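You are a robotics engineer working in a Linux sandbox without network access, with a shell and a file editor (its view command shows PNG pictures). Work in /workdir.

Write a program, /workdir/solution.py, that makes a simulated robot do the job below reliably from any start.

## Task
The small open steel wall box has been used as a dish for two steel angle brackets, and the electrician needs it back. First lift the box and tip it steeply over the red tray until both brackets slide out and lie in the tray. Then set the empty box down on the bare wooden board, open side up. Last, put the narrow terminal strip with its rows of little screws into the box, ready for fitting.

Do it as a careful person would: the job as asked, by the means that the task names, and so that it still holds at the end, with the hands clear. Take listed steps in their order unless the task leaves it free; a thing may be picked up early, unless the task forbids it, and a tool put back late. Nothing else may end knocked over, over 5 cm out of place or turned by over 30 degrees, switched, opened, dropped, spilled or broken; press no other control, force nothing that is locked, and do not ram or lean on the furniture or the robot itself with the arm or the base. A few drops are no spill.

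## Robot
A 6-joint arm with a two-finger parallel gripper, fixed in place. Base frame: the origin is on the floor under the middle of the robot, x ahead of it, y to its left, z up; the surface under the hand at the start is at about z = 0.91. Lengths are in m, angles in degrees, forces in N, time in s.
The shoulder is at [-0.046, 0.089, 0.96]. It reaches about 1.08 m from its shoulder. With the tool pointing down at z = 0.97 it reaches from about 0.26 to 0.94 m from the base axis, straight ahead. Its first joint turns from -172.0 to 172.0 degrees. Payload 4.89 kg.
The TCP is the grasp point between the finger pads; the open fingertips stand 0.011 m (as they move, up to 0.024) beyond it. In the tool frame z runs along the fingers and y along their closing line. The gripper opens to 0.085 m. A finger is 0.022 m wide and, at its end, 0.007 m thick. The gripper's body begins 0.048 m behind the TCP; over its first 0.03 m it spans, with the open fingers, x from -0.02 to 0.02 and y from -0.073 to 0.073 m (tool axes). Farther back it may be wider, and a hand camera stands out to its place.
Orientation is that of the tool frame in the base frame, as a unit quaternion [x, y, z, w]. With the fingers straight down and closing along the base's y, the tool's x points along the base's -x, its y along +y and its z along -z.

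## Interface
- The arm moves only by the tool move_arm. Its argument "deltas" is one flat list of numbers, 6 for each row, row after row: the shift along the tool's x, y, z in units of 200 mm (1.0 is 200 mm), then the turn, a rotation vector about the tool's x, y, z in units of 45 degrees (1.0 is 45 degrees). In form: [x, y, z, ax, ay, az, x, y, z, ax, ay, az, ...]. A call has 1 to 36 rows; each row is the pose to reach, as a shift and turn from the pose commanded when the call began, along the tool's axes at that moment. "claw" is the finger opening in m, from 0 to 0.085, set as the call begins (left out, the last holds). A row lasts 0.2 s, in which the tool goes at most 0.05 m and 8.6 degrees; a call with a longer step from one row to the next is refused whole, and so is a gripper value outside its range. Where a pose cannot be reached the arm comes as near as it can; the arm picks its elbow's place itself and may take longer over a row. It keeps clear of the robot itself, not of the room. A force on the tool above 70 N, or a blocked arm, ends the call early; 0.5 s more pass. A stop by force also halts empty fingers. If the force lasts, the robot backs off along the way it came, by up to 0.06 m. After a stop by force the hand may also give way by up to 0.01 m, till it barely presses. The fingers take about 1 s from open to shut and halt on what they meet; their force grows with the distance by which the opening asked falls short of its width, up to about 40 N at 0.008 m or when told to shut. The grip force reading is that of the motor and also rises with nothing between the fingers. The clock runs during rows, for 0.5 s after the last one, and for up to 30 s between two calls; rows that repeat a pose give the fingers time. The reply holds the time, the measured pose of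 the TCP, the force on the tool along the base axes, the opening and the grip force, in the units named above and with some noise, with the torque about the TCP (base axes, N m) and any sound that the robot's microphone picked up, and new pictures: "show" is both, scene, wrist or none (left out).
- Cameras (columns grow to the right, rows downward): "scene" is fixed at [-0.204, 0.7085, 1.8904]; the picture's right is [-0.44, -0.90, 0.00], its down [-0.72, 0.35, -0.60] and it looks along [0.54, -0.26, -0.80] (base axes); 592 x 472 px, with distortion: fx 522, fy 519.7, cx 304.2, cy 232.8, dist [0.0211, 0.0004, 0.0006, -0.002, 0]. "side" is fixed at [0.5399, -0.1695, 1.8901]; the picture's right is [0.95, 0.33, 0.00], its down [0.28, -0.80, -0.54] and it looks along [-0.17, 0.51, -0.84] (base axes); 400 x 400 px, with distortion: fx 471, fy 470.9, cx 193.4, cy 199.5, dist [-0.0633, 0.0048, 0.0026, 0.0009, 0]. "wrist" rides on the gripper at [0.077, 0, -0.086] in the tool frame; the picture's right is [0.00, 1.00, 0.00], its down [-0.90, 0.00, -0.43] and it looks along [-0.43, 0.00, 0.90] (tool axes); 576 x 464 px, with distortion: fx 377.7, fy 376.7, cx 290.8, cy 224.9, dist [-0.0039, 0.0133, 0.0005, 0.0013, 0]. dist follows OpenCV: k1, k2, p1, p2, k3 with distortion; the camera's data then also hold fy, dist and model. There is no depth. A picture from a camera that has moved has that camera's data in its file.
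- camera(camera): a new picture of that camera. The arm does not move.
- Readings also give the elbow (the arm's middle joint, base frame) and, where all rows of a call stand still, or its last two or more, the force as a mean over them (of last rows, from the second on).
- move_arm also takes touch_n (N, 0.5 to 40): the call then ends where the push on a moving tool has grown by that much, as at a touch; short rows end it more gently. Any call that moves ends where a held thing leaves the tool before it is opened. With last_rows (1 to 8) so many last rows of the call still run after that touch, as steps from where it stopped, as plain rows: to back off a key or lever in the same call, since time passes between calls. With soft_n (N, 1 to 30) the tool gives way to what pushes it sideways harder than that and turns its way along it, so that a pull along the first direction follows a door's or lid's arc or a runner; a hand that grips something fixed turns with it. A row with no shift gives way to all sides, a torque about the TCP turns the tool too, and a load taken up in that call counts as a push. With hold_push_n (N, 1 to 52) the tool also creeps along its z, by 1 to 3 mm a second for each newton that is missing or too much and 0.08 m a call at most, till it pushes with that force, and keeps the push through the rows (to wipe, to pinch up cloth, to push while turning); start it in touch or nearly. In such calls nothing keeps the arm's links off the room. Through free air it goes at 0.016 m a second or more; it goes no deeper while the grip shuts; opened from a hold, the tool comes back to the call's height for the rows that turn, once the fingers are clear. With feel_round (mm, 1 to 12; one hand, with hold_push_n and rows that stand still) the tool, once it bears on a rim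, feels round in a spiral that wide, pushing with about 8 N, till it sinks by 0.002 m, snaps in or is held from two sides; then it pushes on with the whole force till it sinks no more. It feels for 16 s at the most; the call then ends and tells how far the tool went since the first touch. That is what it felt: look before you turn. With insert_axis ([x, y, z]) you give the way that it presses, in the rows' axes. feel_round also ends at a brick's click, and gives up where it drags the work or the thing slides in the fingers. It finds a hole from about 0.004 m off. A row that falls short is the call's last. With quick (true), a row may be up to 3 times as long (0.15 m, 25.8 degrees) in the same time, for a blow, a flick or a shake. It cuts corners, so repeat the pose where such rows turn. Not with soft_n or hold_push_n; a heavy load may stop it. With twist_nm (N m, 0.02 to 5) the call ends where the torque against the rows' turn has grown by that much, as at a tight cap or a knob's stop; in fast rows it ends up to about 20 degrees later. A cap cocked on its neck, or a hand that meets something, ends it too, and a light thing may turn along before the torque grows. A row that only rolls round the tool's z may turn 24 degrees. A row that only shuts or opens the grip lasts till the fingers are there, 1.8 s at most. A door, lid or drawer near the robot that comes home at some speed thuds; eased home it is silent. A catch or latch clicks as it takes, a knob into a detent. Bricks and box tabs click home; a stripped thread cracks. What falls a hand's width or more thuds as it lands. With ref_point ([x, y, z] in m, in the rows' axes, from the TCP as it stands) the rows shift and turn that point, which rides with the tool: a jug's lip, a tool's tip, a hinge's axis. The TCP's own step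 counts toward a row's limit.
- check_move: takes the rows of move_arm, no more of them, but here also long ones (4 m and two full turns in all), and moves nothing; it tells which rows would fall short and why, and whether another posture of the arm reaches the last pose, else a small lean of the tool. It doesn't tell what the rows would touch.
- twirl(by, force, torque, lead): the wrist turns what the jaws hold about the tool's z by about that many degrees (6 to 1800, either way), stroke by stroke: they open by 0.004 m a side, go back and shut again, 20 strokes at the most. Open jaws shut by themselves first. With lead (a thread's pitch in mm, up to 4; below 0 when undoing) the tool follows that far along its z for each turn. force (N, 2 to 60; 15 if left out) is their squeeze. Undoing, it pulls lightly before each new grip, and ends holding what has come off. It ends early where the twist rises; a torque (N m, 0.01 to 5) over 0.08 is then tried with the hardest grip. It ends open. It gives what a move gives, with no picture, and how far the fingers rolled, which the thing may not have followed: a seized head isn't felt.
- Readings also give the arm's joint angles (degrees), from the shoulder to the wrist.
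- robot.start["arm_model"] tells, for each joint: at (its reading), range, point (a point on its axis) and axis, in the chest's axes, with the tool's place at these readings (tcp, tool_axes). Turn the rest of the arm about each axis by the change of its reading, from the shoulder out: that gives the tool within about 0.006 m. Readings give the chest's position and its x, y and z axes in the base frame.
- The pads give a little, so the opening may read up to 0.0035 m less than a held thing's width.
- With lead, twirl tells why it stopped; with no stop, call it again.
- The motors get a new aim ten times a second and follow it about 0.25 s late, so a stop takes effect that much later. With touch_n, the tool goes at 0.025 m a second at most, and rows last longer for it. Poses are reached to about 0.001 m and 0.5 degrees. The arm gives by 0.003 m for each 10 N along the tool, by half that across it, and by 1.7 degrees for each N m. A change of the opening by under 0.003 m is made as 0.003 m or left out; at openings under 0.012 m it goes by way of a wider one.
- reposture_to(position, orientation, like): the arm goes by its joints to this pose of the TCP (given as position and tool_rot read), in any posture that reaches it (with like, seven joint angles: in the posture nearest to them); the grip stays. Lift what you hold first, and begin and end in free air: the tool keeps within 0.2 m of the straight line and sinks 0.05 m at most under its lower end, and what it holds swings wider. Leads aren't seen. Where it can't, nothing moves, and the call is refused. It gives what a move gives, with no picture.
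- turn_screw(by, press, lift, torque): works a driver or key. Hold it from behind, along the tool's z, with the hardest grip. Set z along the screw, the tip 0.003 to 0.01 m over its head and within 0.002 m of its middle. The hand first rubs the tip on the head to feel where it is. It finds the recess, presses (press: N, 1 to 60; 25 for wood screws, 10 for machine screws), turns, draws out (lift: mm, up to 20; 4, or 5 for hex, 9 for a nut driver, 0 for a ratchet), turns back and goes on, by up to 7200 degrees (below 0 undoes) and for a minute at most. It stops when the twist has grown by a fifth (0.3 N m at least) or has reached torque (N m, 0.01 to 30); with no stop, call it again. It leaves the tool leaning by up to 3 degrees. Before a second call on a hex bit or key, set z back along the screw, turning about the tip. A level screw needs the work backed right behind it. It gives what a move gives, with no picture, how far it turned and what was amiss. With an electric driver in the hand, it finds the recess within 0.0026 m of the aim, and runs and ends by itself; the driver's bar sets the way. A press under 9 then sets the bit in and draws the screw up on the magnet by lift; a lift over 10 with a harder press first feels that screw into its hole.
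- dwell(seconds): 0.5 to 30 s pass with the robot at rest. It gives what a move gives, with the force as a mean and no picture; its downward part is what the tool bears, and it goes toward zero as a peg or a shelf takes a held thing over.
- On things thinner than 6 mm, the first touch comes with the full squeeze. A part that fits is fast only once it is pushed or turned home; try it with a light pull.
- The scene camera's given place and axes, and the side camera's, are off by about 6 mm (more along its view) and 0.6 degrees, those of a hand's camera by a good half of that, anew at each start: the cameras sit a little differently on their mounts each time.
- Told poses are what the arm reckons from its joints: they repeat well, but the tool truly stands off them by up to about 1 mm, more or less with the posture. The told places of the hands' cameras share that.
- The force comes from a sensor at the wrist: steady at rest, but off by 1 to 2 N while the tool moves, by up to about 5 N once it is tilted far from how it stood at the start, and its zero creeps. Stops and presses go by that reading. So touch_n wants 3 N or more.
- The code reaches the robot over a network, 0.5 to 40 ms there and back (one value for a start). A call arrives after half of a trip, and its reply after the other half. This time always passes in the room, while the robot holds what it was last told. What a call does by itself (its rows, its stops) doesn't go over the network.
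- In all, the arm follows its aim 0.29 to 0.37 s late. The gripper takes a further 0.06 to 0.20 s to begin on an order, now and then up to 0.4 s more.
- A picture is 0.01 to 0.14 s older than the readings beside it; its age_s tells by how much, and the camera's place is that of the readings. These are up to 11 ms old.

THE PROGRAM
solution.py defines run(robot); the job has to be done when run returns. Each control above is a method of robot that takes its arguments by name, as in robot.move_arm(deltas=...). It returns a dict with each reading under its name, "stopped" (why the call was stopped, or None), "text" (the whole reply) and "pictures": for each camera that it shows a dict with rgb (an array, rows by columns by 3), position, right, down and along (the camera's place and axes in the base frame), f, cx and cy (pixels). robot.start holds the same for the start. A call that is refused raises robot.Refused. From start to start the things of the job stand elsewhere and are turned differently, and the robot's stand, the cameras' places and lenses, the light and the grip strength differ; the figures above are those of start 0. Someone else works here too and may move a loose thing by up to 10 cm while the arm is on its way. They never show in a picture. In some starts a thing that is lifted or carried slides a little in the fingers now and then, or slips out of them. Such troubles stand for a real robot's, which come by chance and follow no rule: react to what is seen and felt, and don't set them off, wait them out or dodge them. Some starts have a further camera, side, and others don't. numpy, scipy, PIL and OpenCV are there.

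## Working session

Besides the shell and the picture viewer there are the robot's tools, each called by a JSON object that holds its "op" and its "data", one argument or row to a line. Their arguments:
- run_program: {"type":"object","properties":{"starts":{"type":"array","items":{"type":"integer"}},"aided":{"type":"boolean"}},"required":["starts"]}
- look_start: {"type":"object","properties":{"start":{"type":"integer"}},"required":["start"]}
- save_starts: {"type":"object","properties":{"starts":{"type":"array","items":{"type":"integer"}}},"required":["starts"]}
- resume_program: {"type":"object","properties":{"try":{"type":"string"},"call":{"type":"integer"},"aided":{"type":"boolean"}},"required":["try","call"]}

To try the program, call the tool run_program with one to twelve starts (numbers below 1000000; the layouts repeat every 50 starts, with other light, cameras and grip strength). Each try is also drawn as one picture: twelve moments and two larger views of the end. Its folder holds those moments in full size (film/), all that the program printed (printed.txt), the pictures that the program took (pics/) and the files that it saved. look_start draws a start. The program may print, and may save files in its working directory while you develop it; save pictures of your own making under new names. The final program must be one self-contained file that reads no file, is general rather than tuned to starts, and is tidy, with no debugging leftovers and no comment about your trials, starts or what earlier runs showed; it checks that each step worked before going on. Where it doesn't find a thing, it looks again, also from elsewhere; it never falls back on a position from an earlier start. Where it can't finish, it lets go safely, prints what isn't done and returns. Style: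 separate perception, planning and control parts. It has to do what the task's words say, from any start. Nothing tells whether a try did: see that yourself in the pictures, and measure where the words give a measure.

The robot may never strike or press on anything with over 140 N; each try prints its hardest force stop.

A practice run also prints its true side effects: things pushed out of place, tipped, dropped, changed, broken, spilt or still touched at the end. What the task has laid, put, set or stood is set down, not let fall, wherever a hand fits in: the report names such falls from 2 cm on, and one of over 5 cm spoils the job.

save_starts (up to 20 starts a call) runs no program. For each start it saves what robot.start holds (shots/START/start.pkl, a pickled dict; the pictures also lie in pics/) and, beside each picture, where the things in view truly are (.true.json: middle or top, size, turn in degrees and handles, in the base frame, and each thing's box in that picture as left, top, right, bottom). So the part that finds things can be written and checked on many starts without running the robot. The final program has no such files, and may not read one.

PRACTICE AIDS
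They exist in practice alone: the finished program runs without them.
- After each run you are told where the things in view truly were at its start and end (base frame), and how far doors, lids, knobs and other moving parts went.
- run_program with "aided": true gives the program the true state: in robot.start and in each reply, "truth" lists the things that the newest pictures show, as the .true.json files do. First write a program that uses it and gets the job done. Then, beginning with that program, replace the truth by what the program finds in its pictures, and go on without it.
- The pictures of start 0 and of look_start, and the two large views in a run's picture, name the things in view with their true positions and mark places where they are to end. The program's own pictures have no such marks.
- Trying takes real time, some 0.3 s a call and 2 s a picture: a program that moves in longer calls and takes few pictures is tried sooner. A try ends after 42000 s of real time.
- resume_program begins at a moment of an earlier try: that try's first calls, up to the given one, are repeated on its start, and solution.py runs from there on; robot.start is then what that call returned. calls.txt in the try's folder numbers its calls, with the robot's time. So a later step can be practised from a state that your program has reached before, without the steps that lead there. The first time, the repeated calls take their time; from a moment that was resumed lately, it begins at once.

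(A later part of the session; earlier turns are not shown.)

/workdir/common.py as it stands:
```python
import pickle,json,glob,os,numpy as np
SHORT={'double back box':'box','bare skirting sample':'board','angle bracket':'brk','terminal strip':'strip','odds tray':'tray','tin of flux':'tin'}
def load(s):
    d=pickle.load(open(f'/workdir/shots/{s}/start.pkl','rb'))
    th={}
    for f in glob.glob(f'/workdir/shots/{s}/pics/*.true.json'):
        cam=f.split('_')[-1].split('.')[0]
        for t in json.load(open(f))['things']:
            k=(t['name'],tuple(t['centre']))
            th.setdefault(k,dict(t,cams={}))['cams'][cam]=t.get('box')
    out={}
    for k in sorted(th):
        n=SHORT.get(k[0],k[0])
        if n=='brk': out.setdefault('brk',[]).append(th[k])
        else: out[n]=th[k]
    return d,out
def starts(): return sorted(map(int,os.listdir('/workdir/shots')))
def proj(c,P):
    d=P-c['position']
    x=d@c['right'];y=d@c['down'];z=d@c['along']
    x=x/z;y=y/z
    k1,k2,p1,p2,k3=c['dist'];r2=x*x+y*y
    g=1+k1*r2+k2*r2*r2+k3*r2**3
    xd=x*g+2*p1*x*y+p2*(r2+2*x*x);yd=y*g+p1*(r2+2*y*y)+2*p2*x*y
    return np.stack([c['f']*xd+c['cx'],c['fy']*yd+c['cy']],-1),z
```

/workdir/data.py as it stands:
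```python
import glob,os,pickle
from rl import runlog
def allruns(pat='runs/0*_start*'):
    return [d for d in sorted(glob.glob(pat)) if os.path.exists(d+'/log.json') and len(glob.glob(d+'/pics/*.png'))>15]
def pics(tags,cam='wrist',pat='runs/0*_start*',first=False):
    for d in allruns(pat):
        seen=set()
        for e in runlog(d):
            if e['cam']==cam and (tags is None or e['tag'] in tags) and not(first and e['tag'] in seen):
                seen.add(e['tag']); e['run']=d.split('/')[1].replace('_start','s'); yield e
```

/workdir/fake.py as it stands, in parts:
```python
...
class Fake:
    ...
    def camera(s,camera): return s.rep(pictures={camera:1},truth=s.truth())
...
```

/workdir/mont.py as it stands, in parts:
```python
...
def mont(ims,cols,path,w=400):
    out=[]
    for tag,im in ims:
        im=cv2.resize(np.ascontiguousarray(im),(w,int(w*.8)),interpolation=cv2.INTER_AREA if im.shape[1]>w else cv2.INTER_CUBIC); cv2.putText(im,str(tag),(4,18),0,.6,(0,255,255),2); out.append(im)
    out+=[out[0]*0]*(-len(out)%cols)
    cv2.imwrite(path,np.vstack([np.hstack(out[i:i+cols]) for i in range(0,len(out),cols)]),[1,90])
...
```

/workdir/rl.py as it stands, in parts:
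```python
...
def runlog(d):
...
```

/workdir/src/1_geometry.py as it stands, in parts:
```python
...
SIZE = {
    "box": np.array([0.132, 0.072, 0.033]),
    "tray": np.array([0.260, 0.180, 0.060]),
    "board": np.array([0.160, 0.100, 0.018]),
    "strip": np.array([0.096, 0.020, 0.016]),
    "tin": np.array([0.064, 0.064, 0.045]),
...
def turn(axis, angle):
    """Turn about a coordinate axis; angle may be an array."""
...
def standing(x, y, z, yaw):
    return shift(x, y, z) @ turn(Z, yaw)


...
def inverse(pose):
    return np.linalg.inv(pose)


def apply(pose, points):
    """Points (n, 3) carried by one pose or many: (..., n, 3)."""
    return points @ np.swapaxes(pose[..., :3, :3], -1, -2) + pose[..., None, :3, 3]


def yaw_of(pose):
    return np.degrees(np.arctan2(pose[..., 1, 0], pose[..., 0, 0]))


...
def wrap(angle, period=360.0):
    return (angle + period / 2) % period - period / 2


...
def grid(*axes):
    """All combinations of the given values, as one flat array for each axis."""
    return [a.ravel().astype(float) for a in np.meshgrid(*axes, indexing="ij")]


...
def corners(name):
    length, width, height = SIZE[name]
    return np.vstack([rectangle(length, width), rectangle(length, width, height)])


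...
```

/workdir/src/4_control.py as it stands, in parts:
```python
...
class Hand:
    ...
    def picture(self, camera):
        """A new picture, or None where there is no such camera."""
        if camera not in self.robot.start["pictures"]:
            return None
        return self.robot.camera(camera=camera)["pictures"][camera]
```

{"op": "run_program", "data": {
  "starts": [11,18,19,20,21,22,23,24,25,26,27,28],
  "aided": true
}}

```text
start 11: the program ran to its end; ended at 146 s after 129 calls; force stops 0; side effects: none; picture: runs/010_start11/film.png
truly, at the start (base frame, m): double back box middle [0.356, -0.323, 0.926], turned -45.0 degrees; odds tray middle [0.69, -0.266, 0.94], turned -112.0 degrees; angle bracket middle [0.335, -0.302, 0.934], turned -45.0 degrees; angle bracket middle [0.377, -0.344, 0.934], turned -45.0 degrees; bare skirting sample middle [0.591, -0.626, 0.919], turned -42.0 degrees; terminal strip middle [0.266, -0.406, 0.918], turned -64.0 degrees
truly, at the end (base frame, m): double back box middle [0.595, -0.629, 0.944], turned -42.0 degrees; odds tray middle [0.689, -0.267, 0.94], turned -112.0 degrees; angle bracket middle [0.605, -0.323, 0.934], turned -36.0 degrees; angle bracket middle [0.667, -0.278, 0.934], turned -73.0 degrees; bare skirting sample middle [0.591, -0.626, 0.919], turned -42.0 degrees; terminal strip middle [0.596, -0.629, 0.94], turned -42.0 degrees; far top drawer middle [0.509, -0.32, 0.759], slid to 0.0 (shut 0.0, open 0.42)
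truly, parts that move: far top drawer slides from 0 (shut) to 420 (open) mm: 0 at the start, 0 to 0 on the way, 0 at the end; oven mode dial turns from 0 (shut) to 270 (open) degrees: 0 at the start, 0 to 0 on the way, 0 at the end; far middle drawer slides from 0 (shut) to 420 (open) mm: 0 at the start, 0 to 0 on the way, 0 at the end
#32 box_closed move_arm t=37.6 p=[0.3343, -0.3011, 1.0122] op=0.0355 F=[0.6, 0.6, 0.9]  stopped in row 5: the held thing left the tool; the commanded pose is now the measured one 
DROP box 0.07825350003598286
   held tipped box [ 0.006 -0.    -0.   ] 0
   held level box [ 0.006  0.    -0.004] 4
BRK 1.0 [([-0.125, -0.021], 0), ([-0.051, -0.002], 90)] [-0.026 -0.   ] 46
touch box True [0.    0.    0.011]

start 18: the program ran to its end; ended at 111 s after 97 calls; force stops 0; side effects: none; picture: runs/010_start18/film.png
truly, at the start (base frame, m): double back box middle [0.496, -0.253, 0.926], turned -45.0 degrees; odds tray middle [0.742, -0.265, 0.94], turned -53.0 degrees; angle bracket middle [0.475, -0.232, 0.934], turned -45.0 degrees; angle bracket middle [0.518, -0.274, 0.934], turned -45.0 degrees; bare skirting sample middle [0.654, -0.541, 0.919], turned 149.0 degrees; terminal strip middle [0.404, -0.565, 0.918], turned -132.0 degrees; tin of flux middle [0.461, -0.486, 0.932], turned -45.0 degrees
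truly, at the end (base frame, m): double back box middle [0.652, -0.541, 0.944], turned -32.0 degrees; odds tray middle [0.739, -0.266, 0.94], turned -52.0 degrees; angle bracket middle [0.646, -0.212, 0.934], turned -45.0 degrees; angle bracket middle [0.694, -0.237, 0.934], turned 119.0 degrees; bare skirting sample middle [0.654, -0.541, 0.919], turned 149.0 degrees; terminal strip middle [0.651, -0.54, 0.94], turned 148.0 degrees; tin of flux middle [0.461, -0.486, 0.932], turned -45.0 degrees; far top drawer middle [0.509, -0.391, 0.759], slid to 0.0 (shut 0.0, open 0.42)
truly, parts that move: far top drawer slides from 0 (shut) to 420 (open) mm: 0 at the start, 0 to 0 on the way, 0 at the end; oven mode dial turns from 0 (shut) to 270 (open) degrees: 0 at the start, 0 to 0 on the way, 0 at the end; far middle drawer slides from 0 (shut) to 420 (open) mm: 0 at the start, 0 to 0 on the way, 0 at the end
BRK 1.0 [([-0.134, 0.014], 90), ([-0.08, 0.008], 0)] [-0.027 -0.002] -30

start 19: the program ran to its end; ended at 148 s after 109 calls; force stops 0; side effects: none; picture: runs/010_start19/film.png
truly, at the start (base frame, m): double back box middle [0.435, 0.598, 0.926], turned 45.0 degrees; odds tray middle [0.398, 0.892, 0.94], turned -27.0 degrees; angle bracket middle [0.414, 0.576, 0.934], turned 45.0 degrees; angle bracket middle [0.456, 0.619, 0.934], turned 45.0 degrees; bare skirting sample middle [0.813, 0.642, 0.919], turned -126.0 degrees; terminal strip middle [0.55, 0.518, 0.918], turned -47.0 degrees
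truly, at the end (base frame, m): double back box middle [0.817, 0.648, 0.944], turned 54.0 degrees; odds tray middle [0.398, 0.892, 0.94], turned -27.0 degrees; angle bracket middle [0.382, 0.83, 0.915], turned -126.0 degrees; angle bracket middle [0.381, 0.909, 0.934], turned -88.0 degrees; bare skirting sample middle [0.813, 0.642, 0.919], turned -126.0 degrees; terminal strip middle [0.818, 0.649, 0.94], turned -126.0 degrees; far top drawer middle [0.497, 0.686, 0.759], slid to 0.0 (shut 0.0, open 0.42); tin of flux middle [0.668, 0.562, 0.932], turned 45.0 degrees
truly, parts that move: far top drawer slides from 0 (shut) to 420 (open) mm: 0 at the start, 0 to 0 on the way, 0 at the end; far middle drawer slides from 0 (shut) to 420 (open) mm: 0 at the start, 0 to 0 on the way, 0 at the end
#33 box_closed move_arm t=45.8 p=[0.4139, 0.5769, 1.014] op=0.052 F=[2.9, -0.9, -4.8]  stopped in row 5: the held thing left the tool; the commanded pose is now the measured one 
DROP box 0.07984688067891688
   MOVED box_dropped box [0.435 0.598 0.91 ] 45 -> [0.426, 0.592, 0.926] 40.0 0
   held box_lifted box [ 0.    -0.    -0.004] 4
   held level box [ 0.005 -0.    -0.005] 3
BRK -1.0 [([-0.085, -0.023], 135), ([-0.021, 0.024], 90)] [-0.025 -0.   ] -81
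   held past_board box [ 0.004 -0.    -0.016] 15
touch box True [-0.001 -0.     0.009]
touch strip True [0.    0.    0.003]

start 20: the program ran to its end; ended at 50 s after 39 calls; force stops 0; side effects: none; picture: runs/010_start20/film.png
truly, at the start (base frame, m): double back box middle [0.518, -0.232, 0.926], turned -45.0 degrees; odds tray middle [0.716, -0.091, 0.94], turned 82.0 degrees; angle bracket middle [0.496, -0.211, 0.934], turned -45.0 degrees; angle bracket middle [0.539, -0.253, 0.934], turned -45.0 degrees; bare skirting sample middle [0.733, -0.509, 0.919], turned -101.0 degrees; terminal strip middle [0.389, -0.252, 0.918], turned 104.0 degrees
truly, at the end (base frame, m): double back box middle [0.513, -0.233, 0.926], turned -45.0 degrees; odds tray middle [0.716, -0.091, 0.94], turned 82.0 degrees; angle bracket middle [0.503, -0.214, 0.934], turned -54.0 degrees; angle bracket middle [0.541, -0.252, 0.934], turned -43.0 degrees; bare skirting sample middle [0.733, -0.509, 0.919], turned -101.0 degrees; terminal strip middle [0.389, -0.252, 0.918], turned 104.0 degrees; tin of flux middle [0.482, -0.465, 0.932], turned -45.0 degrees; far top drawer middle [0.58, -0.32, 0.759], slid to 0.0 (shut 0.0, open 0.42); far middle drawer middle [0.58, -0.32, 0.598], slid to 0.0 (shut 0.0, open 0.42)
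truly, parts that move: far top drawer slides from 0 (shut) to 420 (open) mm: 0 at the start, 0 to 0 on the way, 0 at the end; far middle drawer slides from 0 (shut) to 420 (open) mm: 0 at the start, 0 to 0 on the way, 0 at the end
#33 box_closed move_arm t=46.1 p=[0.4964, -0.2111, 1.0141] op=0.0405 F=[-2.2, -2.5, -0.4]  stopped in row 5: the held thing left the tool; the commanded pose is now the measured one 
DROP box 0.07994688067891698
   MOVED box_dropped box [ 0.517 -0.232  0.91 ] -45 -> [0.513, -0.233, 0.926] -45.0 0
solution.py:361: RuntimeWarning: invalid value encountered in subtract
  spare = np.min((gap - wanted)[1:])
FAILED box_dropped Failure('no route')
[('double back box', [0.513, -0.233, 0.926], -45.0, 0), ('odds tray', [0.716, -0.091, 0.94], 82.0, 0), ('angle bracket', [0.503, -0.214, 0.934], -54.0, 0), ('angle bracket', [0.541, -0.252, 0.934], -43.0, 0), ('bare skirting sample', [0.733, -0.509, 0.919], -101.0, 0), ('terminal strip', [0.389, -0.252, 0.918], 104.0, 0), ('tin of flux', [0.482, -0.465, 0.932], -45.0, 0), ('far top drawer', [0.58, -0.32, 0.759], None, None), ('far middle drawer', [0.58, -0.32, 0.598], None, None)]

start 21: the program ran to its end; ended at 113 s after 97 calls; force stops 0; side effects: none; picture: runs/010_start21/film.png
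truly, at the start (base frame, m): double back box middle [0.458, 0.501, 0.926], turned 45.0 degrees; odds tray middle [0.337, 0.778, 0.94], turned -17.0 degrees; angle bracket middle [0.437, 0.479, 0.934], turned 45.0 degrees; angle bracket middle [0.479, 0.522, 0.934], turned 45.0 degrees; bare skirting sample middle [0.829, 0.6, 0.919], turned -100.0 degrees; terminal strip middle [0.593, 0.327, 0.918], turned 80.0 degrees
truly, at the end (base frame, m): double back box middle [0.829, 0.599, 0.944], turned 80.0 degrees; odds tray middle [0.337, 0.775, 0.94], turned -18.0 degrees; angle bracket middle [0.404, 0.689, 0.934], turned 72.0 degrees; angle bracket middle [0.397, 0.693, 0.936], turned -14.0 degrees; bare skirting sample middle [0.829, 0.6, 0.919], turned -100.0 degrees; terminal strip middle [0.829, 0.598, 0.94], turned 80.0 degrees; far top drawer middle [0.533, 0.651, 0.759], slid to 0.0 (shut 0.0, open 0.42)
truly, parts that move: far top drawer slides from 0 (shut) to 420 (open) mm: 0 at the start, 0 to 0 on the way, 0 at the end; oven mode dial turns from 0 (shut) to 270 (open) degrees: 0 at the start, 0 to 0 on the way, 0 at the end; far middle drawer slides from 0 (shut) to 420 (open) mm: 0 at the start, 0 to 0 on the way, 0 at the end
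BRK 1.0 [([-0.133, -0.022], 90), ([-0.127, -0.017], 90)] [-0.027  0.002] 47

start 22: the program ran to its end; ended at 123 s after 98 calls; force stops 0; side effects: none; picture: runs/010_start22/film.png
truly, at the start (base frame, m): double back box middle [0.556, 0.598, 0.926], turned 45.0 degrees; odds tray middle [0.371, 0.766, 0.94], turned -174.0 degrees; angle bracket middle [0.535, 0.577, 0.934], turned 45.0 degrees; angle bracket middle [0.577, 0.619, 0.934], turned 45.0 degrees; bare skirting sample middle [0.737, 0.762, 0.919], turned -39.0 degrees; terminal strip middle [0.646, 0.335, 0.918], turned -3.0 degrees
truly, at the end (base frame, m): double back box middle [0.723, 0.747, 0.944], turned -6.0 degrees; odds tray middle [0.371, 0.764, 0.94], turned -174.0 degrees; angle bracket middle [0.311, 0.725, 0.915], turned 5.0 degrees; angle bracket middle [0.361, 0.777, 0.915], turned 49.0 degrees; bare skirting sample middle [0.737, 0.762, 0.919], turned -39.0 degrees; terminal strip middle [0.722, 0.746, 0.94], turned -6.0 degrees; far top drawer middle [0.568, 0.686, 0.759], slid to 0.0 (shut 0.0, open 0.42)
truly, parts that move: oven mode dial turns from 0 (shut) to 270 (open) degrees: 0 at the start, 0 to 0 on the way, 0 at the end; far top drawer slides from 0 (shut) to 420 (open) mm: 0 at the start, 0 to 0 on the way, 0 at the end; far middle drawer slides from 0 (shut) to 420 (open) mm: 0 at the start, 0 to 0 on the way, 0 at the end
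BRK 1.0 [([-0.086, 0.039], 135), ([-0.019, 0.013], 135)] [-0.027 -0.001] -62

start 23: the program ran to its end; ended at 122 s after 98 calls; force stops 0; side effects: none; picture: runs/010_start23/film.png
truly, at the start (base frame, m): double back box middle [0.451, 0.581, 0.926], turned 45.0 degrees; odds tray middle [0.366, 0.761, 0.94], turned 50.0 degrees; angle bracket middle [0.43, 0.56, 0.934], turned 45.0 degrees; angle bracket middle [0.472, 0.602, 0.934], turned 45.0 degrees; bare skirting sample middle [0.69, 0.773, 0.919], turned -141.0 degrees; terminal strip middle [0.714, 0.457, 0.918], turned -175.0 degrees
truly, at the end (base frame, m): double back box middle [0.689, 0.774, 0.944], turned 34.0 degrees; odds tray middle [0.366, 0.76, 0.94], turned 50.0 degrees; angle bracket middle [0.341, 0.666, 0.935], turned -135.0 degrees; angle bracket middle [0.327, 0.659, 0.934], turned -29.0 degrees; bare skirting sample middle [0.69, 0.773, 0.919], turned -141.0 degrees; terminal strip middle [0.69, 0.774, 0.94], turned -146.0 degrees; far top drawer middle [0.533, 0.651, 0.759], slid to 0.0 (shut 0.0, open 0.42); tin of flux middle [0.685, 0.546, 0.932], turned 45.0 degrees
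truly, parts that move: far top drawer slides from 0 (shut) to 420 (open) mm: 0 at the start, 0 to 0 on the way, 0 at the end; oven mode dial turns from 0 (shut) to 270 (open) degrees: 0 at the start, 0 to 0 on the way, 0 at the end; far middle drawer slides from 0 (shut) to 420 (open) mm: 0 at the start, 0 to 0 on the way, 0 at the end
#42 over_tray move_arm t=60.7 p=[0.3466, 0.741, 1.0557] op=0.0732 F=[-2.6, 1.6, -1.9]   {'heard': 'thud'}
BRK -1.0 [([-0.095, -0.048], 91), ([-0.11, -0.043], 90)] [-0.01 -0.  ] 4

start 24: the program ran to its end; ended at 134 s after 107 calls; force stops 0; side effects: none; picture: runs/010_start24/film.png
truly, at the start (base frame, m): double back box middle [0.527, 0.569, 0.926], turned 45.0 degrees; odds tray middle [0.435, 0.866, 0.94], turned -1.0 degrees; angle bracket middle [0.506, 0.548, 0.934], turned 45.0 degrees; angle bracket middle [0.548, 0.59, 0.934], turned 45.0 degrees; bare skirting sample middle [0.64, 0.671, 0.919], turned -34.0 degrees; terminal strip middle [0.6, 0.511, 0.918], turned -136.0 degrees
truly, at the end (base frame, m): double back box middle [0.64, 0.67, 0.944], turned -35.0 degrees; odds tray middle [0.434, 0.866, 0.94], turned -1.0 degrees; angle bracket middle [0.352, 0.824, 0.934], turned 151.0 degrees; angle bracket middle [0.412, 0.876, 0.915], turned 68.0 degrees; bare skirting sample middle [0.64, 0.671, 0.919], turned -34.0 degrees; terminal strip middle [0.64, 0.67, 0.94], turned -34.0 degrees; far top drawer middle [0.533, 0.651, 0.759], slid to 0.0 (shut 0.0, open 0.42)
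truly, parts that move: far top drawer slides from 0 (shut) to 420 (open) mm: 0 at the start, 0 to 0 on the way, 0 at the end; far middle drawer slides from 0 (shut) to 420 (open) mm: 0 at the start, 0 to 0 on the way, 0 at the end
BRK 1.0 [([-0.096, 0.059], 0), ([-0.025, 0.024], 135)] [-0.025  0.   ] -67
   MOVED strip_down strip [0.6   0.511 0.91 ] -136 -> [0.559, 0.562, 0.918] -140.0 0

start 25: the program ran to its end; ended at 112 s after 97 calls; force stops 0; side effects: none; picture: runs/010_start25/film.png
truly, at the start (base frame, m): double back box middle [0.545, 0.487, 0.926], turned 45.0 degrees; odds tray middle [0.384, 0.72, 0.94], turned 17.0 degrees; angle bracket middle [0.524, 0.466, 0.934], turned 45.0 degrees; angle bracket middle [0.566, 0.508, 0.934], turned 45.0 degrees; bare skirting sample middle [0.693, 0.802, 0.919], turned -85.0 degrees; terminal strip middle [0.666, 0.41, 0.918], turned -54.0 degrees
truly, at the end (base frame, m): double back box middle [0.693, 0.802, 0.944], turned 95.0 degrees; odds tray middle [0.382, 0.718, 0.94], turned 16.0 degrees; angle bracket middle [0.346, 0.693, 0.934], turned 138.0 degrees; angle bracket middle [0.426, 0.718, 0.934], turned 24.0 degrees; bare skirting sample middle [0.693, 0.802, 0.919], turned -85.0 degrees; terminal strip middle [0.693, 0.802, 0.94], turned -85.0 degrees
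BRK 1.0 [([-0.065, 0.023], 0), ([-0.009, -0.039], 90)] [-0.027  0.001] -50

start 26: the program ran to its end; ended at 114 s after 96 calls; force stops 0; side effects: none; picture: runs/010_start26/film.png
truly, at the start (base frame, m): double back box middle [0.443, 0.486, 0.926], turned 45.0 degrees; odds tray middle [0.343, 0.797, 0.94], turned -65.0 degrees; angle bracket middle [0.422, 0.464, 0.934], turned 45.0 degrees; angle bracket middle [0.465, 0.507, 0.934], turned 45.0 degrees; bare skirting sample middle [0.778, 0.737, 0.919], turned -48.0 degrees; terminal strip middle [0.615, 0.332, 0.918], turned -86.0 degrees
truly, at the end (base frame, m): double back box middle [0.765, 0.724, 0.944], turned 100.0 degrees; odds tray middle [0.345, 0.795, 0.94], turned -65.0 degrees; angle bracket middle [0.391, 0.708, 0.934], turned 169.0 degrees; angle bracket middle [0.365, 0.741, 0.936], turned -42.0 degrees; bare skirting sample middle [0.778, 0.737, 0.919], turned -48.0 degrees; terminal strip middle [0.764, 0.723, 0.94], turned -83.0 degrees; far top drawer middle [0.533, 0.651, 0.759], slid to 0.0 (shut 0.0, open 0.42)
truly, parts that move: far top drawer slides from 0 (shut) to 420 (open) mm: 0 at the start, 0 to 0 on the way, 0 at the end; far middle drawer slides from 0 (shut) to 420 (open) mm: 0 at the start, 0 to 0 on the way, 0 at the end
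BRK 1.0 [([-0.131, -0.043], 0), ([-0.097, -0.019], 3)] [-0.042 -0.002] 22

start 27: the program ran to its end; ended at 144 s after 116 calls; force stops 0; side effects: none; picture: runs/010_start27/film.png
truly, at the start (base frame, m): double back box middle [0.39, 0.643, 0.926], turned 45.0 degrees; odds tray middle [0.306, 0.859, 0.94], turned 69.0 degrees; angle bracket middle [0.369, 0.621, 0.934], turned 45.0 degrees; angle bracket middle [0.411, 0.664, 0.934], turned 45.0 degrees; bare skirting sample middle [0.755, 0.679, 0.919], turned 31.0 degrees; terminal strip middle [0.287, 0.598, 0.918], turned 121.0 degrees
truly, at the end (base frame, m): double back box middle [0.758, 0.683, 0.944], turned 27.0 degrees; odds tray middle [0.306, 0.859, 0.94], turned 69.0 degrees; angle bracket middle [0.241, 0.797, 0.916], turned -137.0 degrees; angle bracket middle [0.255, 0.774, 0.934], turned -24.0 degrees; bare skirting sample middle [0.755, 0.679, 0.919], turned 31.0 degrees; terminal strip middle [0.758, 0.684, 0.94], turned -153.0 degrees; far top drawer middle [0.497, 0.686, 0.759], slid to 0.0 (shut 0.0, open 0.42); tin of flux middle [0.623, 0.607, 0.932], turned 45.0 degrees
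truly, parts that move: oven mode dial turns from 0 (shut) to 270 (open) degrees: 0 at the start, 0 to 0 on the way, 0 at the end; far top drawer slides from 0 (shut) to 420 (open) mm: 0 at the start, 0 to 0 on the way, 0 at the end; far middle drawer slides from 0 (shut) to 420 (open) mm: 0 at the start, 0 to 0 on the way, 0 at the end
#42 over_tray move_arm t=62.2 p=[0.3068, 0.8612, 1.0544] op=0.0721 F=[-2.2, -2.5, -0.9]   {'heard': 'thud'}
   held level box [ 0.002  0.001 -0.008] 7
BRK -1.0 [([-0.129, -0.0], 137), ([-0.135, -0.026], 90)] [-0.039 -0.001] 25
   held past_board box [ 0.002  0.    -0.017] 16
touch box True [-0.001  0.001  0.01 ]
#78 strip_lifted move_arm t=107.0 p=[0.6048, 0.6973, 1.0365] op=0.0 F=[-1.8, -1.6, 0.1]  stopped in row 12: the held thing left the tool; the commanded pose is now the measured one 
DROPPED strip_lifted the strip slipped out of the fingers [0.605 0.697 1.036]
   MOVED dropped strip [0.287 0.598 0.91 ] 121 -> [0.555, 0.671, 0.918] 174.0 180
[('double', [0.758, 0.683, 0.944], 27.0, 0), ('odds t', [0.306, 0.859, 0.94], 69.0, 0), ('angle ', [0.241, 0.797, 0.916], -137.0, 137), ('angle ', [0.255, 0.774, 0.934], -24.0, 90), ('bare s', [0.755, 0.679, 0.919], 31.0, 0), ('termin', [0.555, 0.671, 0.918], 174.0, 180), ('tin of', [0.623, 0.607, 0.932], 45.0, 0), ('far to', [0.497, 0.686, 0.759], None, None), ('far mi', [0.497, 0.686, 0.598], None, None)]

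start 28: the program ran to its end; ended at 114 s after 96 calls; force stops 0; side effects: none; picture: runs/010_start28/film.png
truly, at the start (base frame, m): double back box middle [0.278, -0.401, 0.926], turned -45.0 degrees; odds tray middle [0.459, -0.24, 0.94], turned -35.0 degrees; angle bracket middle [0.257, -0.38, 0.934], turned -45.0 degrees; angle bracket middle [0.299, -0.422, 0.934], turned -45.0 degrees; bare skirting sample middle [0.625, -0.582, 0.919], turned 25.0 degrees; terminal strip middle [0.173, -0.559, 0.918], turned 1.0 degrees; tin of flux middle [0.243, -0.634, 0.932], turned -45.0 degrees
truly, at the end (base frame, m): double back box middle [0.616, -0.571, 0.944], turned 0.0 degrees; odds tray middle [0.458, -0.24, 0.94], turned -35.0 degrees; angle bracket middle [0.374, -0.25, 0.934], turned -36.0 degrees; angle bracket middle [0.38, -0.241, 0.936], turned -176.0 degrees; bare skirting sample middle [0.625, -0.582, 0.919], turned 25.0 degrees; terminal strip middle [0.616, -0.571, 0.94], turned 0.0 degrees; far top drawer middle [0.439, -0.391, 0.759], slid to 0.0 (shut 0.0, open 0.42)
truly, parts that move: far top drawer slides from 0 (shut) to 420 (open) mm: 0 at the start, 0 to 0 on the way, 0 at the end; oven mode dial turns from 0 (shut) to 270 (open) degrees: 0 at the start, 0 to 0 on the way, 0 at the end; far middle drawer slides from 0 (shut) to 420 (open) mm: 0 at the start, 0 to 0 on the way, 0 at the end
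#41 over_tray move_arm t=52.6 p=[0.4708, -0.2418, 1.0508] op=0.0721 F=[0.2, -1.9, -2.6]   {'heard': 'thud'}
   held tipped box [ 0.002 -0.    -0.012] 0
BRK 1.0 [([-0.123, -0.023], 90), ([-0.118, -0.013], 90)] [-0.041 -0.   ] -26
   held past_tray box [ 0.001  0.001 -0.016] 1
touch box True [-0.     0.     0.016]
```

```bash
cd /workdir && python - <<'E'
from data import *; from mont import mont
L=[(e['run'],e['pic']['rgb'][:,:,::-1]) for e in pics(['survey'],pat='runs/010_start2[068]')]
L+=[(e['tag'],e['pic']['rgb'][:,:,::-1]) for e in pics(None,pat='runs/010_start27')][-9:-3]
mont(L,6,'v/a.jpg',330)
E
```

```text
(no output)
```

View /workdir/v/a.jpg

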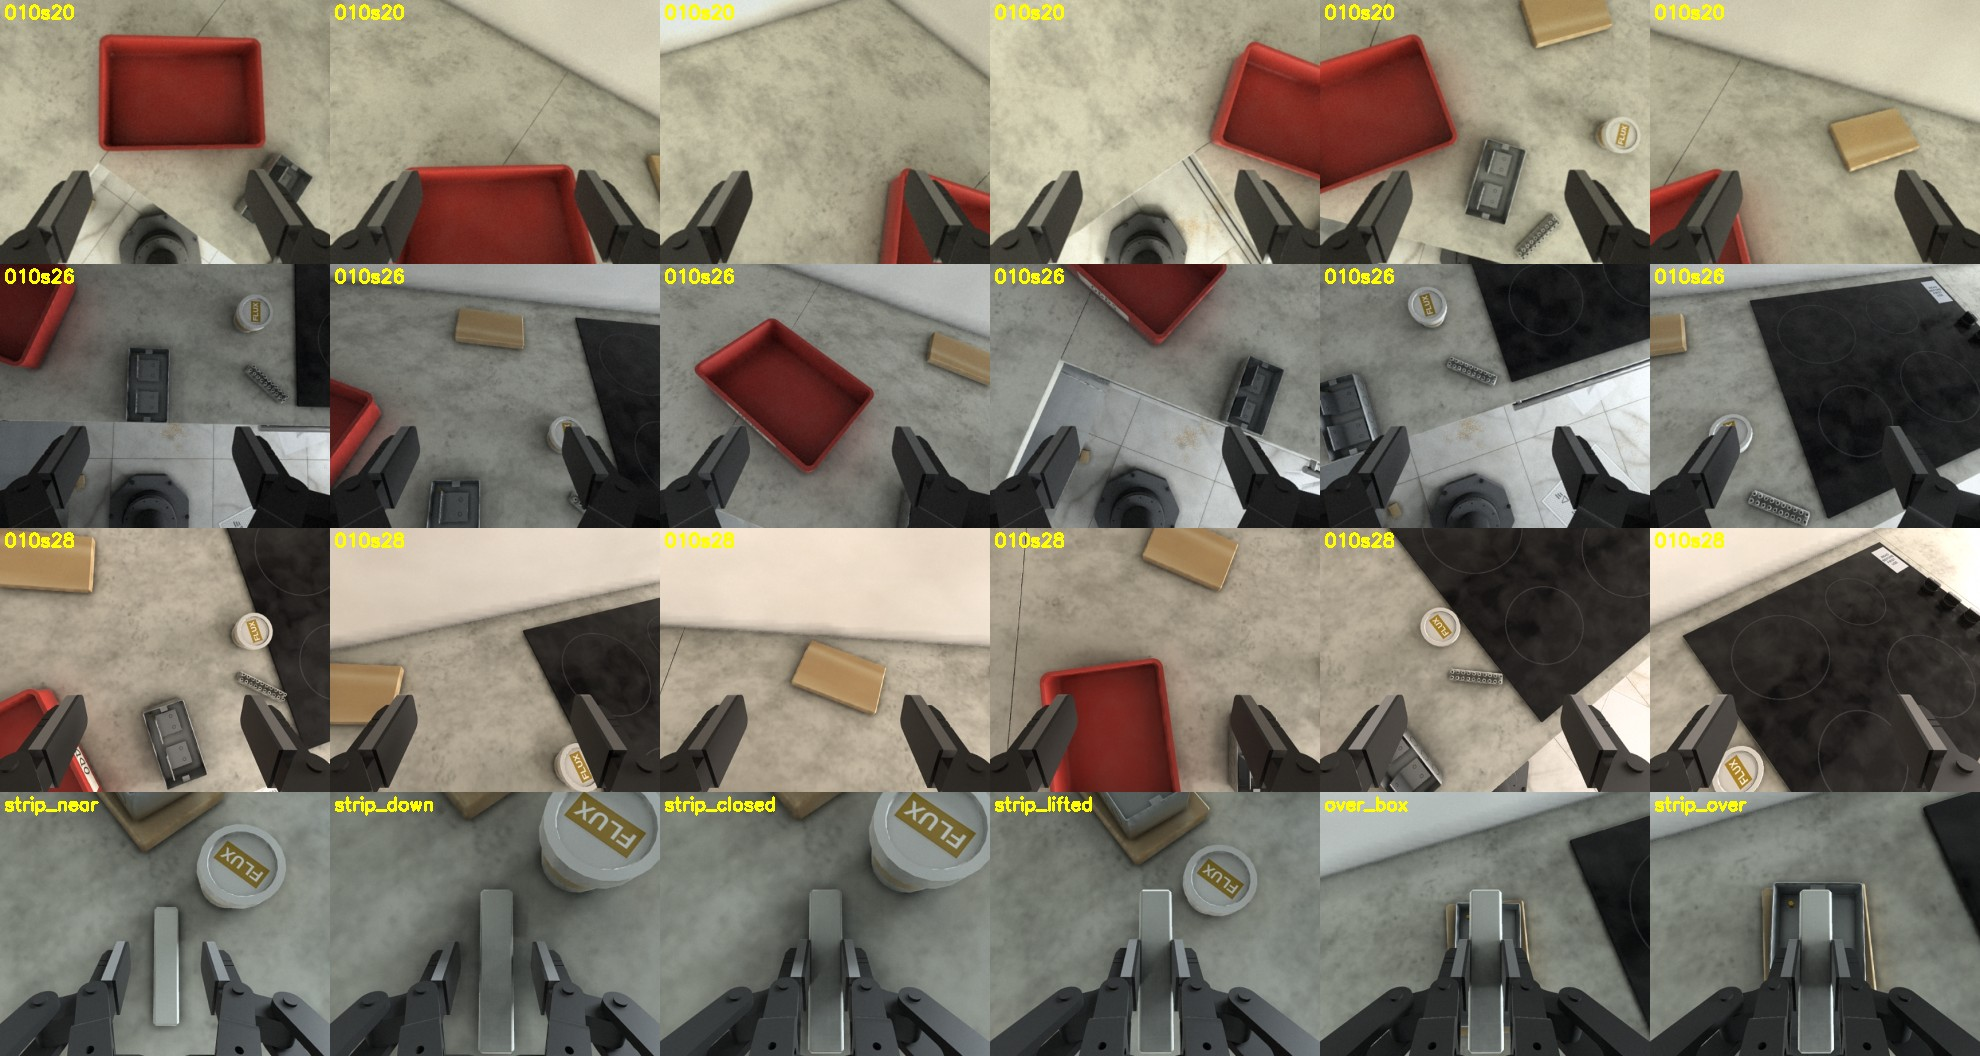

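```bash
cd /workdir && cat > src/2_perception.py <<'E'
# ======================================================================================================================
# Perception
# ======================================================================================================================


class View:
    """A picture with its camera. Reads brightness and colour at points in space; what is hidden reads as NaN."""

    def __init__(self, picture, mount_error=0.0):
        self.picture = picture
        self.axes = np.array([picture["right"], picture["down"], picture["along"]])
        self.position = np.array(picture["position"]) + mount_error
        self.focal = np.array([picture["f"], picture.get("fy", picture["f"])])
        self.centre = np.array([picture["cx"], picture["cy"]])
        self.hidden = np.zeros(picture["rgb"].shape[:2], np.uint8)
        self._layers = {}

    def project(self, points):
        local = (points - self.position) @ self.axes.T
        x, y = np.clip(np.moveaxis(local[..., :2] / np.maximum(local[..., 2:], 1e-3), -1, 0), -1.5, 1.5)
        k1, k2, p1, p2, k3 = self.picture.get("dist", np.zeros(5))
        r2 = x * x + y * y
        radial = 1 + r2 * (k1 + r2 * (k2 + r2 * k3))
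        bent = x * radial + 2 * p1 * x * y + p2 * (r2 + 2 * x * x), y * radial + p1 * (r2 + 2 * y * y) + 2 * p2 * x * y
        return (np.stack(bent, -1) * self.focal + self.centre).astype(np.float32)

    def pixels_per_metre(self, point):
        return self.focal[0] / max((point - self.position) @ self.axes[2], 0.02)

    def gaze(self, height):
        """Where the optical axis meets the level plane at that height."""
        return self.position + self.axes[2] * (height - self.position[2]) / min(self.axes[2, 2], -0.2)

    def hide(self, points):
        """Marks the outline of these points as hidden."""
        cv2.fillConvexPoly(self.hidden, cv2.convexHull(self.project(points).round().astype(np.int32)), 1)
        self._layers.clear()

    def _layer(self, channel, blur):
        blur = round(max(blur, 0.5) * 2) / 2
        if (channel, blur) not in self._layers:
            rgb = cv2.GaussianBlur(self.picture["rgb"].astype(np.float32), (0, 0), blur) + 6
            red, green, blue = cv2.split(rgb)
            ratio = {"light": red + green + blue, "red": red / green, "yellow": green / blue}[channel]
            self._layers[channel, blur] = np.where(self.hidden, np.float32("nan"), np.log(ratio))
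        return self._layers[channel, blur]

    def read(self, channel, points, blur):
        """The channel's logarithm at points (m, n, 3), blurred by about so many metres."""
        layer = self._layer(channel, blur * min(self.pixels_per_metre(points.mean((0, 1))), 4000))
        return cv2.remap(layer, self.project(points), None, cv2.INTER_LINEAR, borderValue=float("nan"))


class Pattern:
    """What a thing looks like: pairs of nearby points in its frame, the first higher in a channel than the second.

    The pairs come in groups, such as the sides of an outline. grain is the size of the smallest detail.
    """

    UNSEEN = 0.25  # what a hidden pair counts, between a match (1) and a blank (0)

    def __init__(self, groups, channel, contrast, grain):
        self.high, self.low = (np.vstack([group[i] for group in groups]) for i in (0, 1))
        self.group = np.concatenate([np.full(len(group[0]), i) for i, group in enumerate(groups)])
        self.channel, self.contrast, self.grain = channel, contrast, grain

    def _differences(self, view, poses, blur):
        values = view.read(self.channel, apply(poses, np.vstack([self.high, self.low])), blur * self.grain)
        return np.subtract(*np.split(values, 2, -1)) / self.contrast

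    def match(self, view, pose):
        """How well the pairs in sight match, giving the worst group half the weight, and the share in sight."""
        match = np.tanh(self._differences(view, pose[None], 0.25)[0])
        seen = np.isfinite(match)
        groups = [match[seen & (self.group == i)] for i in range(self.group.max() + 1)]
        means = [values.mean() for values in groups if len(values) >= 3]
        return ((match[seen].mean() + min(means)) / 2 if means else 0.0), seen.mean()

    def fit(self, view, pose_of, ranges, steps):
        """The best matching parameters of pose_of, by a grid search over the ranges and ever finer ones."""
        tries = np.column_stack(grid(*[np.arange(low, high + step / 2, step) for (low, high), step in zip(ranges, steps)]))
        around = np.column_stack(grid(*[(0, -1, 1, -2, 2)] * len(steps))) * steps
        for level in range(1, 6):
            differences = self._differences(view, pose_of(*tries.T), 0.5 if level < 3 else 0.25)
            match = np.nan_to_num(np.tanh(differences) + 0.05 * np.clip(differences, -8, 8), nan=self.UNSEEN)
            best = tries[np.argmax(match.mean(-1))]
            tries = best + around * 0.6 ** level
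        return best

    def guesses(self, view, level, centre, extent, count):
        """Likely poses on a level plane, from a plan view of the square round centre."""
        axis = np.arange(-extent, extent, self.grain)
        x, y = np.meshgrid(centre[0] + axis, centre[1] + axis)
        plan = view.read(self.channel, np.dstack([x, y, np.full_like(x, level + self.high[:, 2].max())]), 0.3 * self.grain)
        seen = np.isfinite(plan).astype(np.float32)
        plan = np.nan_to_num(plan)
        surround = cv2.GaussianBlur(plan, (0, 0), 1.5) / (cv2.GaussianBlur(seen, (0, 0), 1.5) + 1e-6)
        relief = np.tanh(4 * (plan - surround) / self.contrast) * seen
        half = int(np.linalg.norm(self.low[:, :2], axis=1).max() / self.grain) + 4
        yaws = np.linspace(0, 180, int(1.4 * half), endpoint=False)
        votes = np.array([cv2.filter2D(relief, -1, self._stencil(yaw, half), borderType=cv2.BORDER_CONSTANT) for yaw in yaws])
        best = votes.max(0)
        rows, columns = np.nonzero(best == cv2.dilate(best, np.ones((7, 7))))
        peaks = sorted(zip(rows, columns), key=lambda at: -best[at])[:count]
        return [standing(x[at], y[at], level, yaws[np.argmax(votes[:, at[0], at[1]])]) for at in peaks]

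    def _stencil(self, yaw, half):
        stencil = np.zeros((2 * half + 1, 2 * half + 1), np.float32)
        for points, sign in ((self.high, 1), (self.low, -1)):
            column, row = (apply(turn(Z, yaw), points)[:, :2] / self.grain + half).round().astype(int).T
            np.add.at(stencil, (row, column), sign)
        return stencil


def outline(size, high, low, corner, eye=None):
    """Pairs across the four top edges of a block, at these distances outside them; the ends of the edges are left out.

    With the camera's place eye, a side that faces it is taken at its foot, which gives the block's silhouette.
    """
    groups = []
    for axis, side in itertools.product((0, 1), (-1, 1)):
        points = np.zeros((14 if axis else 10, 3))
        points[:, 1 - axis] = np.linspace(-1, 1, len(points)) * (size[1 - axis] / 2 - corner)
        points[:, axis] = side * size[axis] / 2
        points[:, 2] = 0 if eye is not None and side * eye[axis] > size[axis] / 2 else size[2]
        groups.append([points + side * offset * np.eye(3)[axis] for offset in (high, low)])
    return groups


def screw_rows():
    """Pairs from the bright turrets of the strip's 2 x 10 screws to their dark middles, grouped along its length."""
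    x, y, angle = grid((np.arange(10) - 4.5) * 0.0096, (-0.005, 0.005), np.radians((45, 135, 225, 315)))
    middles = np.column_stack([x, y, np.full_like(x, SIZE["strip"][2])])
    turrets = middles + 0.0025 * np.column_stack([np.cos(angle), np.sin(angle), 0 * angle])
    return list(zip(np.split(turrets, 5), np.split(middles, 5)))


def pattern_of(look, eye=None):
    """The pattern for one look of a thing. eye is the camera's place in the thing's frame, if known."""
    if look == "tray":
        return Pattern(outline(SIZE["tray"], -0.004, 0.004, 0.025, eye), "red", 0.4, 0.005)
    if look == "board":
        return Pattern(outline(SIZE["board"], -0.003, 0.003, 0.01, eye), "yellow", 0.15, 0.003)
    if look == "tin":  # the yellow label on its lid
        return Pattern(outline((0.042, 0.019, SIZE["tin"][2]), -0.0015, 0.002, 0.003), "yellow", 0.3, 0.002)
    if look == "box":  # a bright rim with dark walls inside it
        return Pattern(outline(SIZE["box"], -0.0007, -0.0035, 0.005), "light", 0.2, 0.002)
    if look == "strip":
        return Pattern(screw_rows(), "light", 0.25, 0.0012)
    return Pattern(outline(SIZE["strip"], -0.0015, 0.0015, 0.003), "light", 0.12, 0.0015)  # the strip's plain back


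def refine(view, look, guess):
    """The standing pose near the guess that fits best, how well it matches and the share of it in sight."""
    pattern = pattern_of(look, (inverse(guess) @ [*view.position, 1])[:3])
    step = 0.8 * pattern.grain
    steps = np.array([step, step, np.degrees(step / np.abs(pattern.high[:, 0]).max())])

    def pose_of(x, y, yaw):
        return guess @ standing(x, y, 0.0, yaw)

    pose = pose_of(*pattern.fit(view, pose_of, np.outer(steps, (-3, 3)), steps))
    return (pose, *pattern.match(view, pose))


def search(view, look, level, centre, extent):
    """The best match for a thing standing on the level plane, within the square round centre."""
    found = [refine(view, look, guess) for guess in pattern_of(look).guesses(view, level, centre, extent, 6)]
    return max(found, key=lambda item: item[1] * min(item[2] + 0.3, 1))
E
cat > ptest.py <<'E'
import sys,time,warnings
from data import *
from common import SHORT
for f in ('1_geometry','2_perception'): exec(open(f'src/{f}.py').read())
np.set_printoptions(precision=1,suppress=True,linewidth=200)
def tpose(e,name,tilt=3):
    for t in e['truth'] or []:
        if SHORT.get(t['name'])==name and t.get('tilt',0)<tilt: return standing(*t['centre'][:2],t['centre'][2]-SIZE[name][2]/2,t['yaw'])
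E
cat > /tmp/cal.py <<'E'
exec(open('/workdir/ptest.py').read())
# true camera mount per run: fit things in several views, then solve 6 dof so that they land on the truth
out={}
for d in allruns():
    obs=[]; L=[e for e in runlog(d) if e['cam']=='wrist']; seen=set()
    for e in L:
        n={'box_far':'box','box_near':'box','see_strip':'strip','end_box':'box','box_put':'box'}.get(e['tag'])
        if not n or e['tag'] in seen or tpose(e,n) is None: continue
        seen.add(e['tag']); t=tpose(e,n); v=View(e['pic']); pat=pattern_of(n)
        p,m,s=search(v,n,t[2,3],t[:3,3],.1)
        if abs(wrap(yaw_of(p)-yaw_of(t)))>90: p=p@turn(Z,180.)
        g=p; f=lambda x,y,z,a: g@standing(x,y,z,a)
        st=np.array([.0005,.0005,.002,.4]); p=f(*pat.fit(v,f,np.outer(st,(-3,3)),st))
        obs.append((e,v.project(apply(p,corners(n)[4:])),apply(t,corners(n)[4:])))
    def res(q):
        r=[]
        for e,uv,P in obs:
            T=e['pose']; v=View(e['pic'],T[:3,:3]@q[:3]); v.axes=v.axes@Rotation.from_rotvec(T[:3,:3]@q[3:]).as_matrix().T
            local=(P-v.position)@v.axes.T; r.append((v.project(P).astype(float)-uv).ravel())
        return np.concatenate(r+[q[3:]/.006*.7])
    s=least_squares(res,np.full(6,1e-3),diff_step=.1,x_scale=.003); out[d]=s.x
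    print(d[5:],len(obs),s.x[:3]*1000,np.degrees(s.x[3:]),'rms',round(np.sqrt(np.mean(s.fun**2)),2))
pickle.dump(out,open('/workdir/mounts.pkl','wb'))
E
PYTHONPATH=/workdir python /tmp/cal.py
```

```text
Traceback (most recent call last):
  File "/tmp/cal.py", line 1, in <module>
    exec(open('/workdir/ptest.py').read())
    ~~~~^^^^^^^^^^^^^^^^^^^^^^^^^^^^^^^^^^
  File "<string>", line 2, in <module>
  File "/workdir/data.py", line 2, in <module>
    from rl import runlog
  File "/workdir/rl.py", line 2, in <module>
    import json,glob,os,cv2,numpy as np
ModuleNotFoundError: No module named 'cv2'
```

```bash
cd /workdir && cp /tmp/cal.py cal.py && time python cal.py
```

```text
007_start3 4 [ 3.  -0.3  0.1] [ 0.3  0.1 -0.2] rms 0.99
008_start1 5 [1.2 0.1 0.4] [ 0.4  0.1 -0.7] rms 0.93
008_start4 5 [-4.6 -1.   3.7] [0.5 1.  0.3] rms 3.85
008_start5 5 [-0.4 -3.3  5. ] [-0.1  0.1 -0.1] rms 0.61
008_start6 5 [-3.5 -4.6  3.8] [-0.   0.5 -0.2] rms 0.79
008_start7 5 [ 0.2  1.8 -2.5] [ 0.5 -0.  -0. ] rms 0.83
009_start10 5 [27.6 -2.1 26.9] [-0.4 -8.3 -0.1] rms 4.84
009_start11 3 [-2.6 -4.4  2.2] [-0.1 -0.2  0.1] rms 0.65
009_start12 5 [-4.1 -1.8  2.8] [-0.3  0.3  0. ] rms 0.77
009_start13 5 [-0.   3.5 -6.8] [-0.3  0.9  1.6] rms 7.47
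009_start14 5 [ 0.4  4.4 -5.6] [-0.3  1.6  0.1] rms 4.14
009_start15 5 [0.1 0.9 0.7] [ 0.1  0.4 -0.1] rms 0.52
009_start16 5 [ 5.2 -3.6 -1.1] [-0.6 -1.4 -0.1] rms 4.03
009_start17 5 [0.7 2.5 4.5] [-0.2 -0.2  0.1] rms 0.66
009_start2 5 [-0.2  0.3  2.2] [-0.2 -0.1  0.2] rms 1.05
009_start9 5 [ 2.3 -1.9 -1.8] [-0.5  1.1  0.1] rms 4.27
010_start11 5 [-3.7 -4.   1.4] [-0.   0.1  0.2] rms 0.82
010_start18 5 [-8.2 -2.3 -0.9] [0.1 1.  0. ] rms 3.03
010_start19 5 [-3.2  1.3  5.1] [-0.   0.2 -0.2] rms 0.57
010_start20 3 [ 0.7 -2.3  3.8] [-0.3 -0.   0. ] rms 0.59
010_start21 5 [-1.5 -3.6  1.8] [ 0.   0.3 -0.2] rms 0.78
010_start22 5 [ 0.  -0.8  5.9] [ 0.2  0.  -0.1] rms 0.68
010_start23 5 [ 0.4 -2.5  1.9] [0.3 0.  0.1] rms 0.54
010_start24 5 [26.7 -2.8 23.9] [ 0.2 -8.  -0.1] rms 4.63
010_start25 5 [-1.7  0.3 -3.7] [0.5 0.6 0. ] rms 2.94
010_start26 5 [ 1.4 -1.1 -3.5] [-0.8  0.1 -1.2] rms 3.65
010_start27 5 [ 0.6  0.2 -3.2] [ 0.4 -0.2  0.1] rms 0.83
010_start28 5 [-6.   0.7 -1. ] [ 0.2  1.6 -0. ] rms 1.41
real	0m31.097s
user	0m30.104s
sys	0m0.630s
```

```bash
cd /workdir && cat > t1.py <<'E'
exec(open('/workdir/ptest.py').read())
for d in ['runs/008_start4','runs/009_start10','runs/009_start13','runs/009_start14']:
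  for e in runlog(d):
    n={'box_far':'box','box_near':'box','see_strip':'strip','end_box':'box','box_put':'box'}.get(e['tag'])
    if not n or e['cam']!='wrist': continue
    t=tpose(e,n); v=View(e['pic']); o=[]
    for g in pattern_of(n).guesses(v,t[2,3],t[:3,3],.1,3)+[t]:
        p,m,s=refine(v,n,g); r=inverse(t)@p; o.append(f'{r[:2,3]*1000} {wrap(yaw_of(r),180):.1f} m{m:.2f}')
    print(d[5:],e['tag'],' | '.join(o))
E
python t1.py
```

```text
008_start4 see_strip [-3.  -1.2] 0.3 m1.00 | [ 6.7 -1.1] 0.3 m0.68 | [-12.6  -1.4] 0.3 m0.67 | [-3.  -1.3] 0.3 m1.00
008_start4 box_far [-2.2 -2.6] 0.2 m0.71 | [10.7 -2.7] 0.1 m0.39 | [-19.7  -2.7] -0.1 m0.35 | [-2.2 -2.5] 0.1 m0.71
008_start4 box_near [-2.8 -3.2] -0.3 m0.66 | [-23.8  -2.8] -0.6 m0.56 | [32.9 25.9] 89.3 m0.28 | [-2.8 -3.2] -0.1 m0.66
008_start4 box_put [-9.3 -3.9] -0.4 m0.72 | [-20.9  -3.8] -0.3 m0.26 | [27.5 -3.8] 0.1 m0.22 | [-2.8 -4. ] 0.0 m0.76
008_start4 end_box [-1.8 -3.7] -0.1 m0.61 | [-23.8  -3.7] -0.7 m0.35 | [22.  -3.7] 0.3 m0.29 | [-1.8 -3.7] -0.2 m0.61
009_start10 see_strip [-0.2 -0.2] 0.5 m1.00 | [ 9.4 -0. ] 0.5 m0.69 | [-9.7 -0.2] 0.5 m0.67 | [-0.1 -0.1] 0.6 m1.00
009_start10 box_far [-2.4 -0.5] 0.4 m0.75 | [-19.7  -0.8] -0.3 m0.35 | [22.4 -0.6] 0.4 m0.29 | [-2.4 -0.5] 0.3 m0.75
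009_start10 box_near [-1.9 -0.9] 0.4 m0.69 | [-24.   -1.1] -1.1 m0.57 | [-13.9  -1. ] 0.3 m0.82 | [-1.7 -0.9] 0.4 m0.69
009_start10 box_put [-1.3 -0.7] 0.1 m0.72 | [-1.1 -9.5] 0.7 m0.05 | [-10.3  12.2] 0.8 m0.27 | [-1.3 -0.7] 0.2 m0.72
009_start10 end_box [-19.7  -0. ] 0.3 m0.28 | [-0.4  0. ] 0.1 m0.64 | [8.4 0.1] 0.3 m0.32 | [-0.4 -0. ] 0.2 m0.64
009_start13 see_strip [-1.1 -3.9] 0.2 m0.82 | [ 8.4 -3.8] 0.4 m0.63 | [-10.7  -3.9] 0.2 m0.60 | [-1.2 -3.8] 0.3 m0.81
009_start13 box_far [-1.1  3.5] -0.2 m0.80 | [19.4  3.4] -0.3 m0.36 | [-12.4   3.4] 0.1 m0.34 | [-1.   3.5] -0.3 m0.79
009_start13 box_near [28.7 34.3] -88.8 m0.03 | [1.6 3.2] 0.2 m0.57 | [ 1.5 16.6] 0.9 m0.20 | [1.6 3.2] 0.3 m0.58
009_start13 box_put [-0.9  4.3] 0.5 m0.80 | [11.2  4.4] 0.7 m0.46 | [-17.9  35. ] 89.6 m-0.03 | [-0.8  4.2] 0.3 m0.80
009_start13 box_far [1.1 4.1] 0.8 m0.96 | [-9.1  3.9] 0.8 m0.44 | [11.4  4.1] 0.7 m0.19 | [1.2 4. ] 0.7 m0.95
009_start13 box_near [-26.   34.7] 89.3 m0.27 | [-15.6  33.9] 87.1 m0.16 | [14.6 34.9] -88.5 m0.01 | [1.6 3.1] 0.4 m0.65
009_start13 box_put [-10.5  15.2] 9.4 m0.16 | [-7.8 -2.4] 9.0 m0.17 | [-45.7  17.3] -81.1 m0.19 | [-4.4  3.8] 0.0 m0.54
009_start13 end_box [-10.2  18.2] 9.0 m0.17 | [-6.4 -4.5] 9.4 m0.31 | [-41.5  25.9] -80.7 m0.25 | [-3.2  3.6] 0.2 m0.51
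009_start14 see_strip [ 5.8 -1.6] -0.2 m0.98 | [-3.6 -1.6] -0.1 m0.67 | [15.4 -1.5] -0.1 m0.69 | [-3.7 -1.6] -0.1 m0.67
009_start14 box_far [-0.4  5.1] 0.2 m0.89 | [-21.2   5.1] 0.4 m0.30 | [19.4  5.1] -0.1 m0.26 | [-0.4  5.2] 0.2 m0.89
009_start14 box_near [-1.2  4.7] 0.4 m0.81 | [27.5 36.8] 89.4 m0.27 | [12.8  4.9] 0.4 m0.31 | [-1.2  4.8] 0.3 m0.81
009_start14 box_put [-4.6  5.2] 0.4 m0.59 | [4.2 5.1] 0.4 m0.36 | [-20.1   5.1] 0.3 m0.13 | [-4.6  5. ] 0.6 m0.60
009_start14 end_box [-6.5  5.3] 0.6 m0.56 | [6.1 5.4] 0.6 m0.32 | [-28.3   5. ] 0.6 m0.18 | [-6.4  5.2] 0.6 m0.56
```

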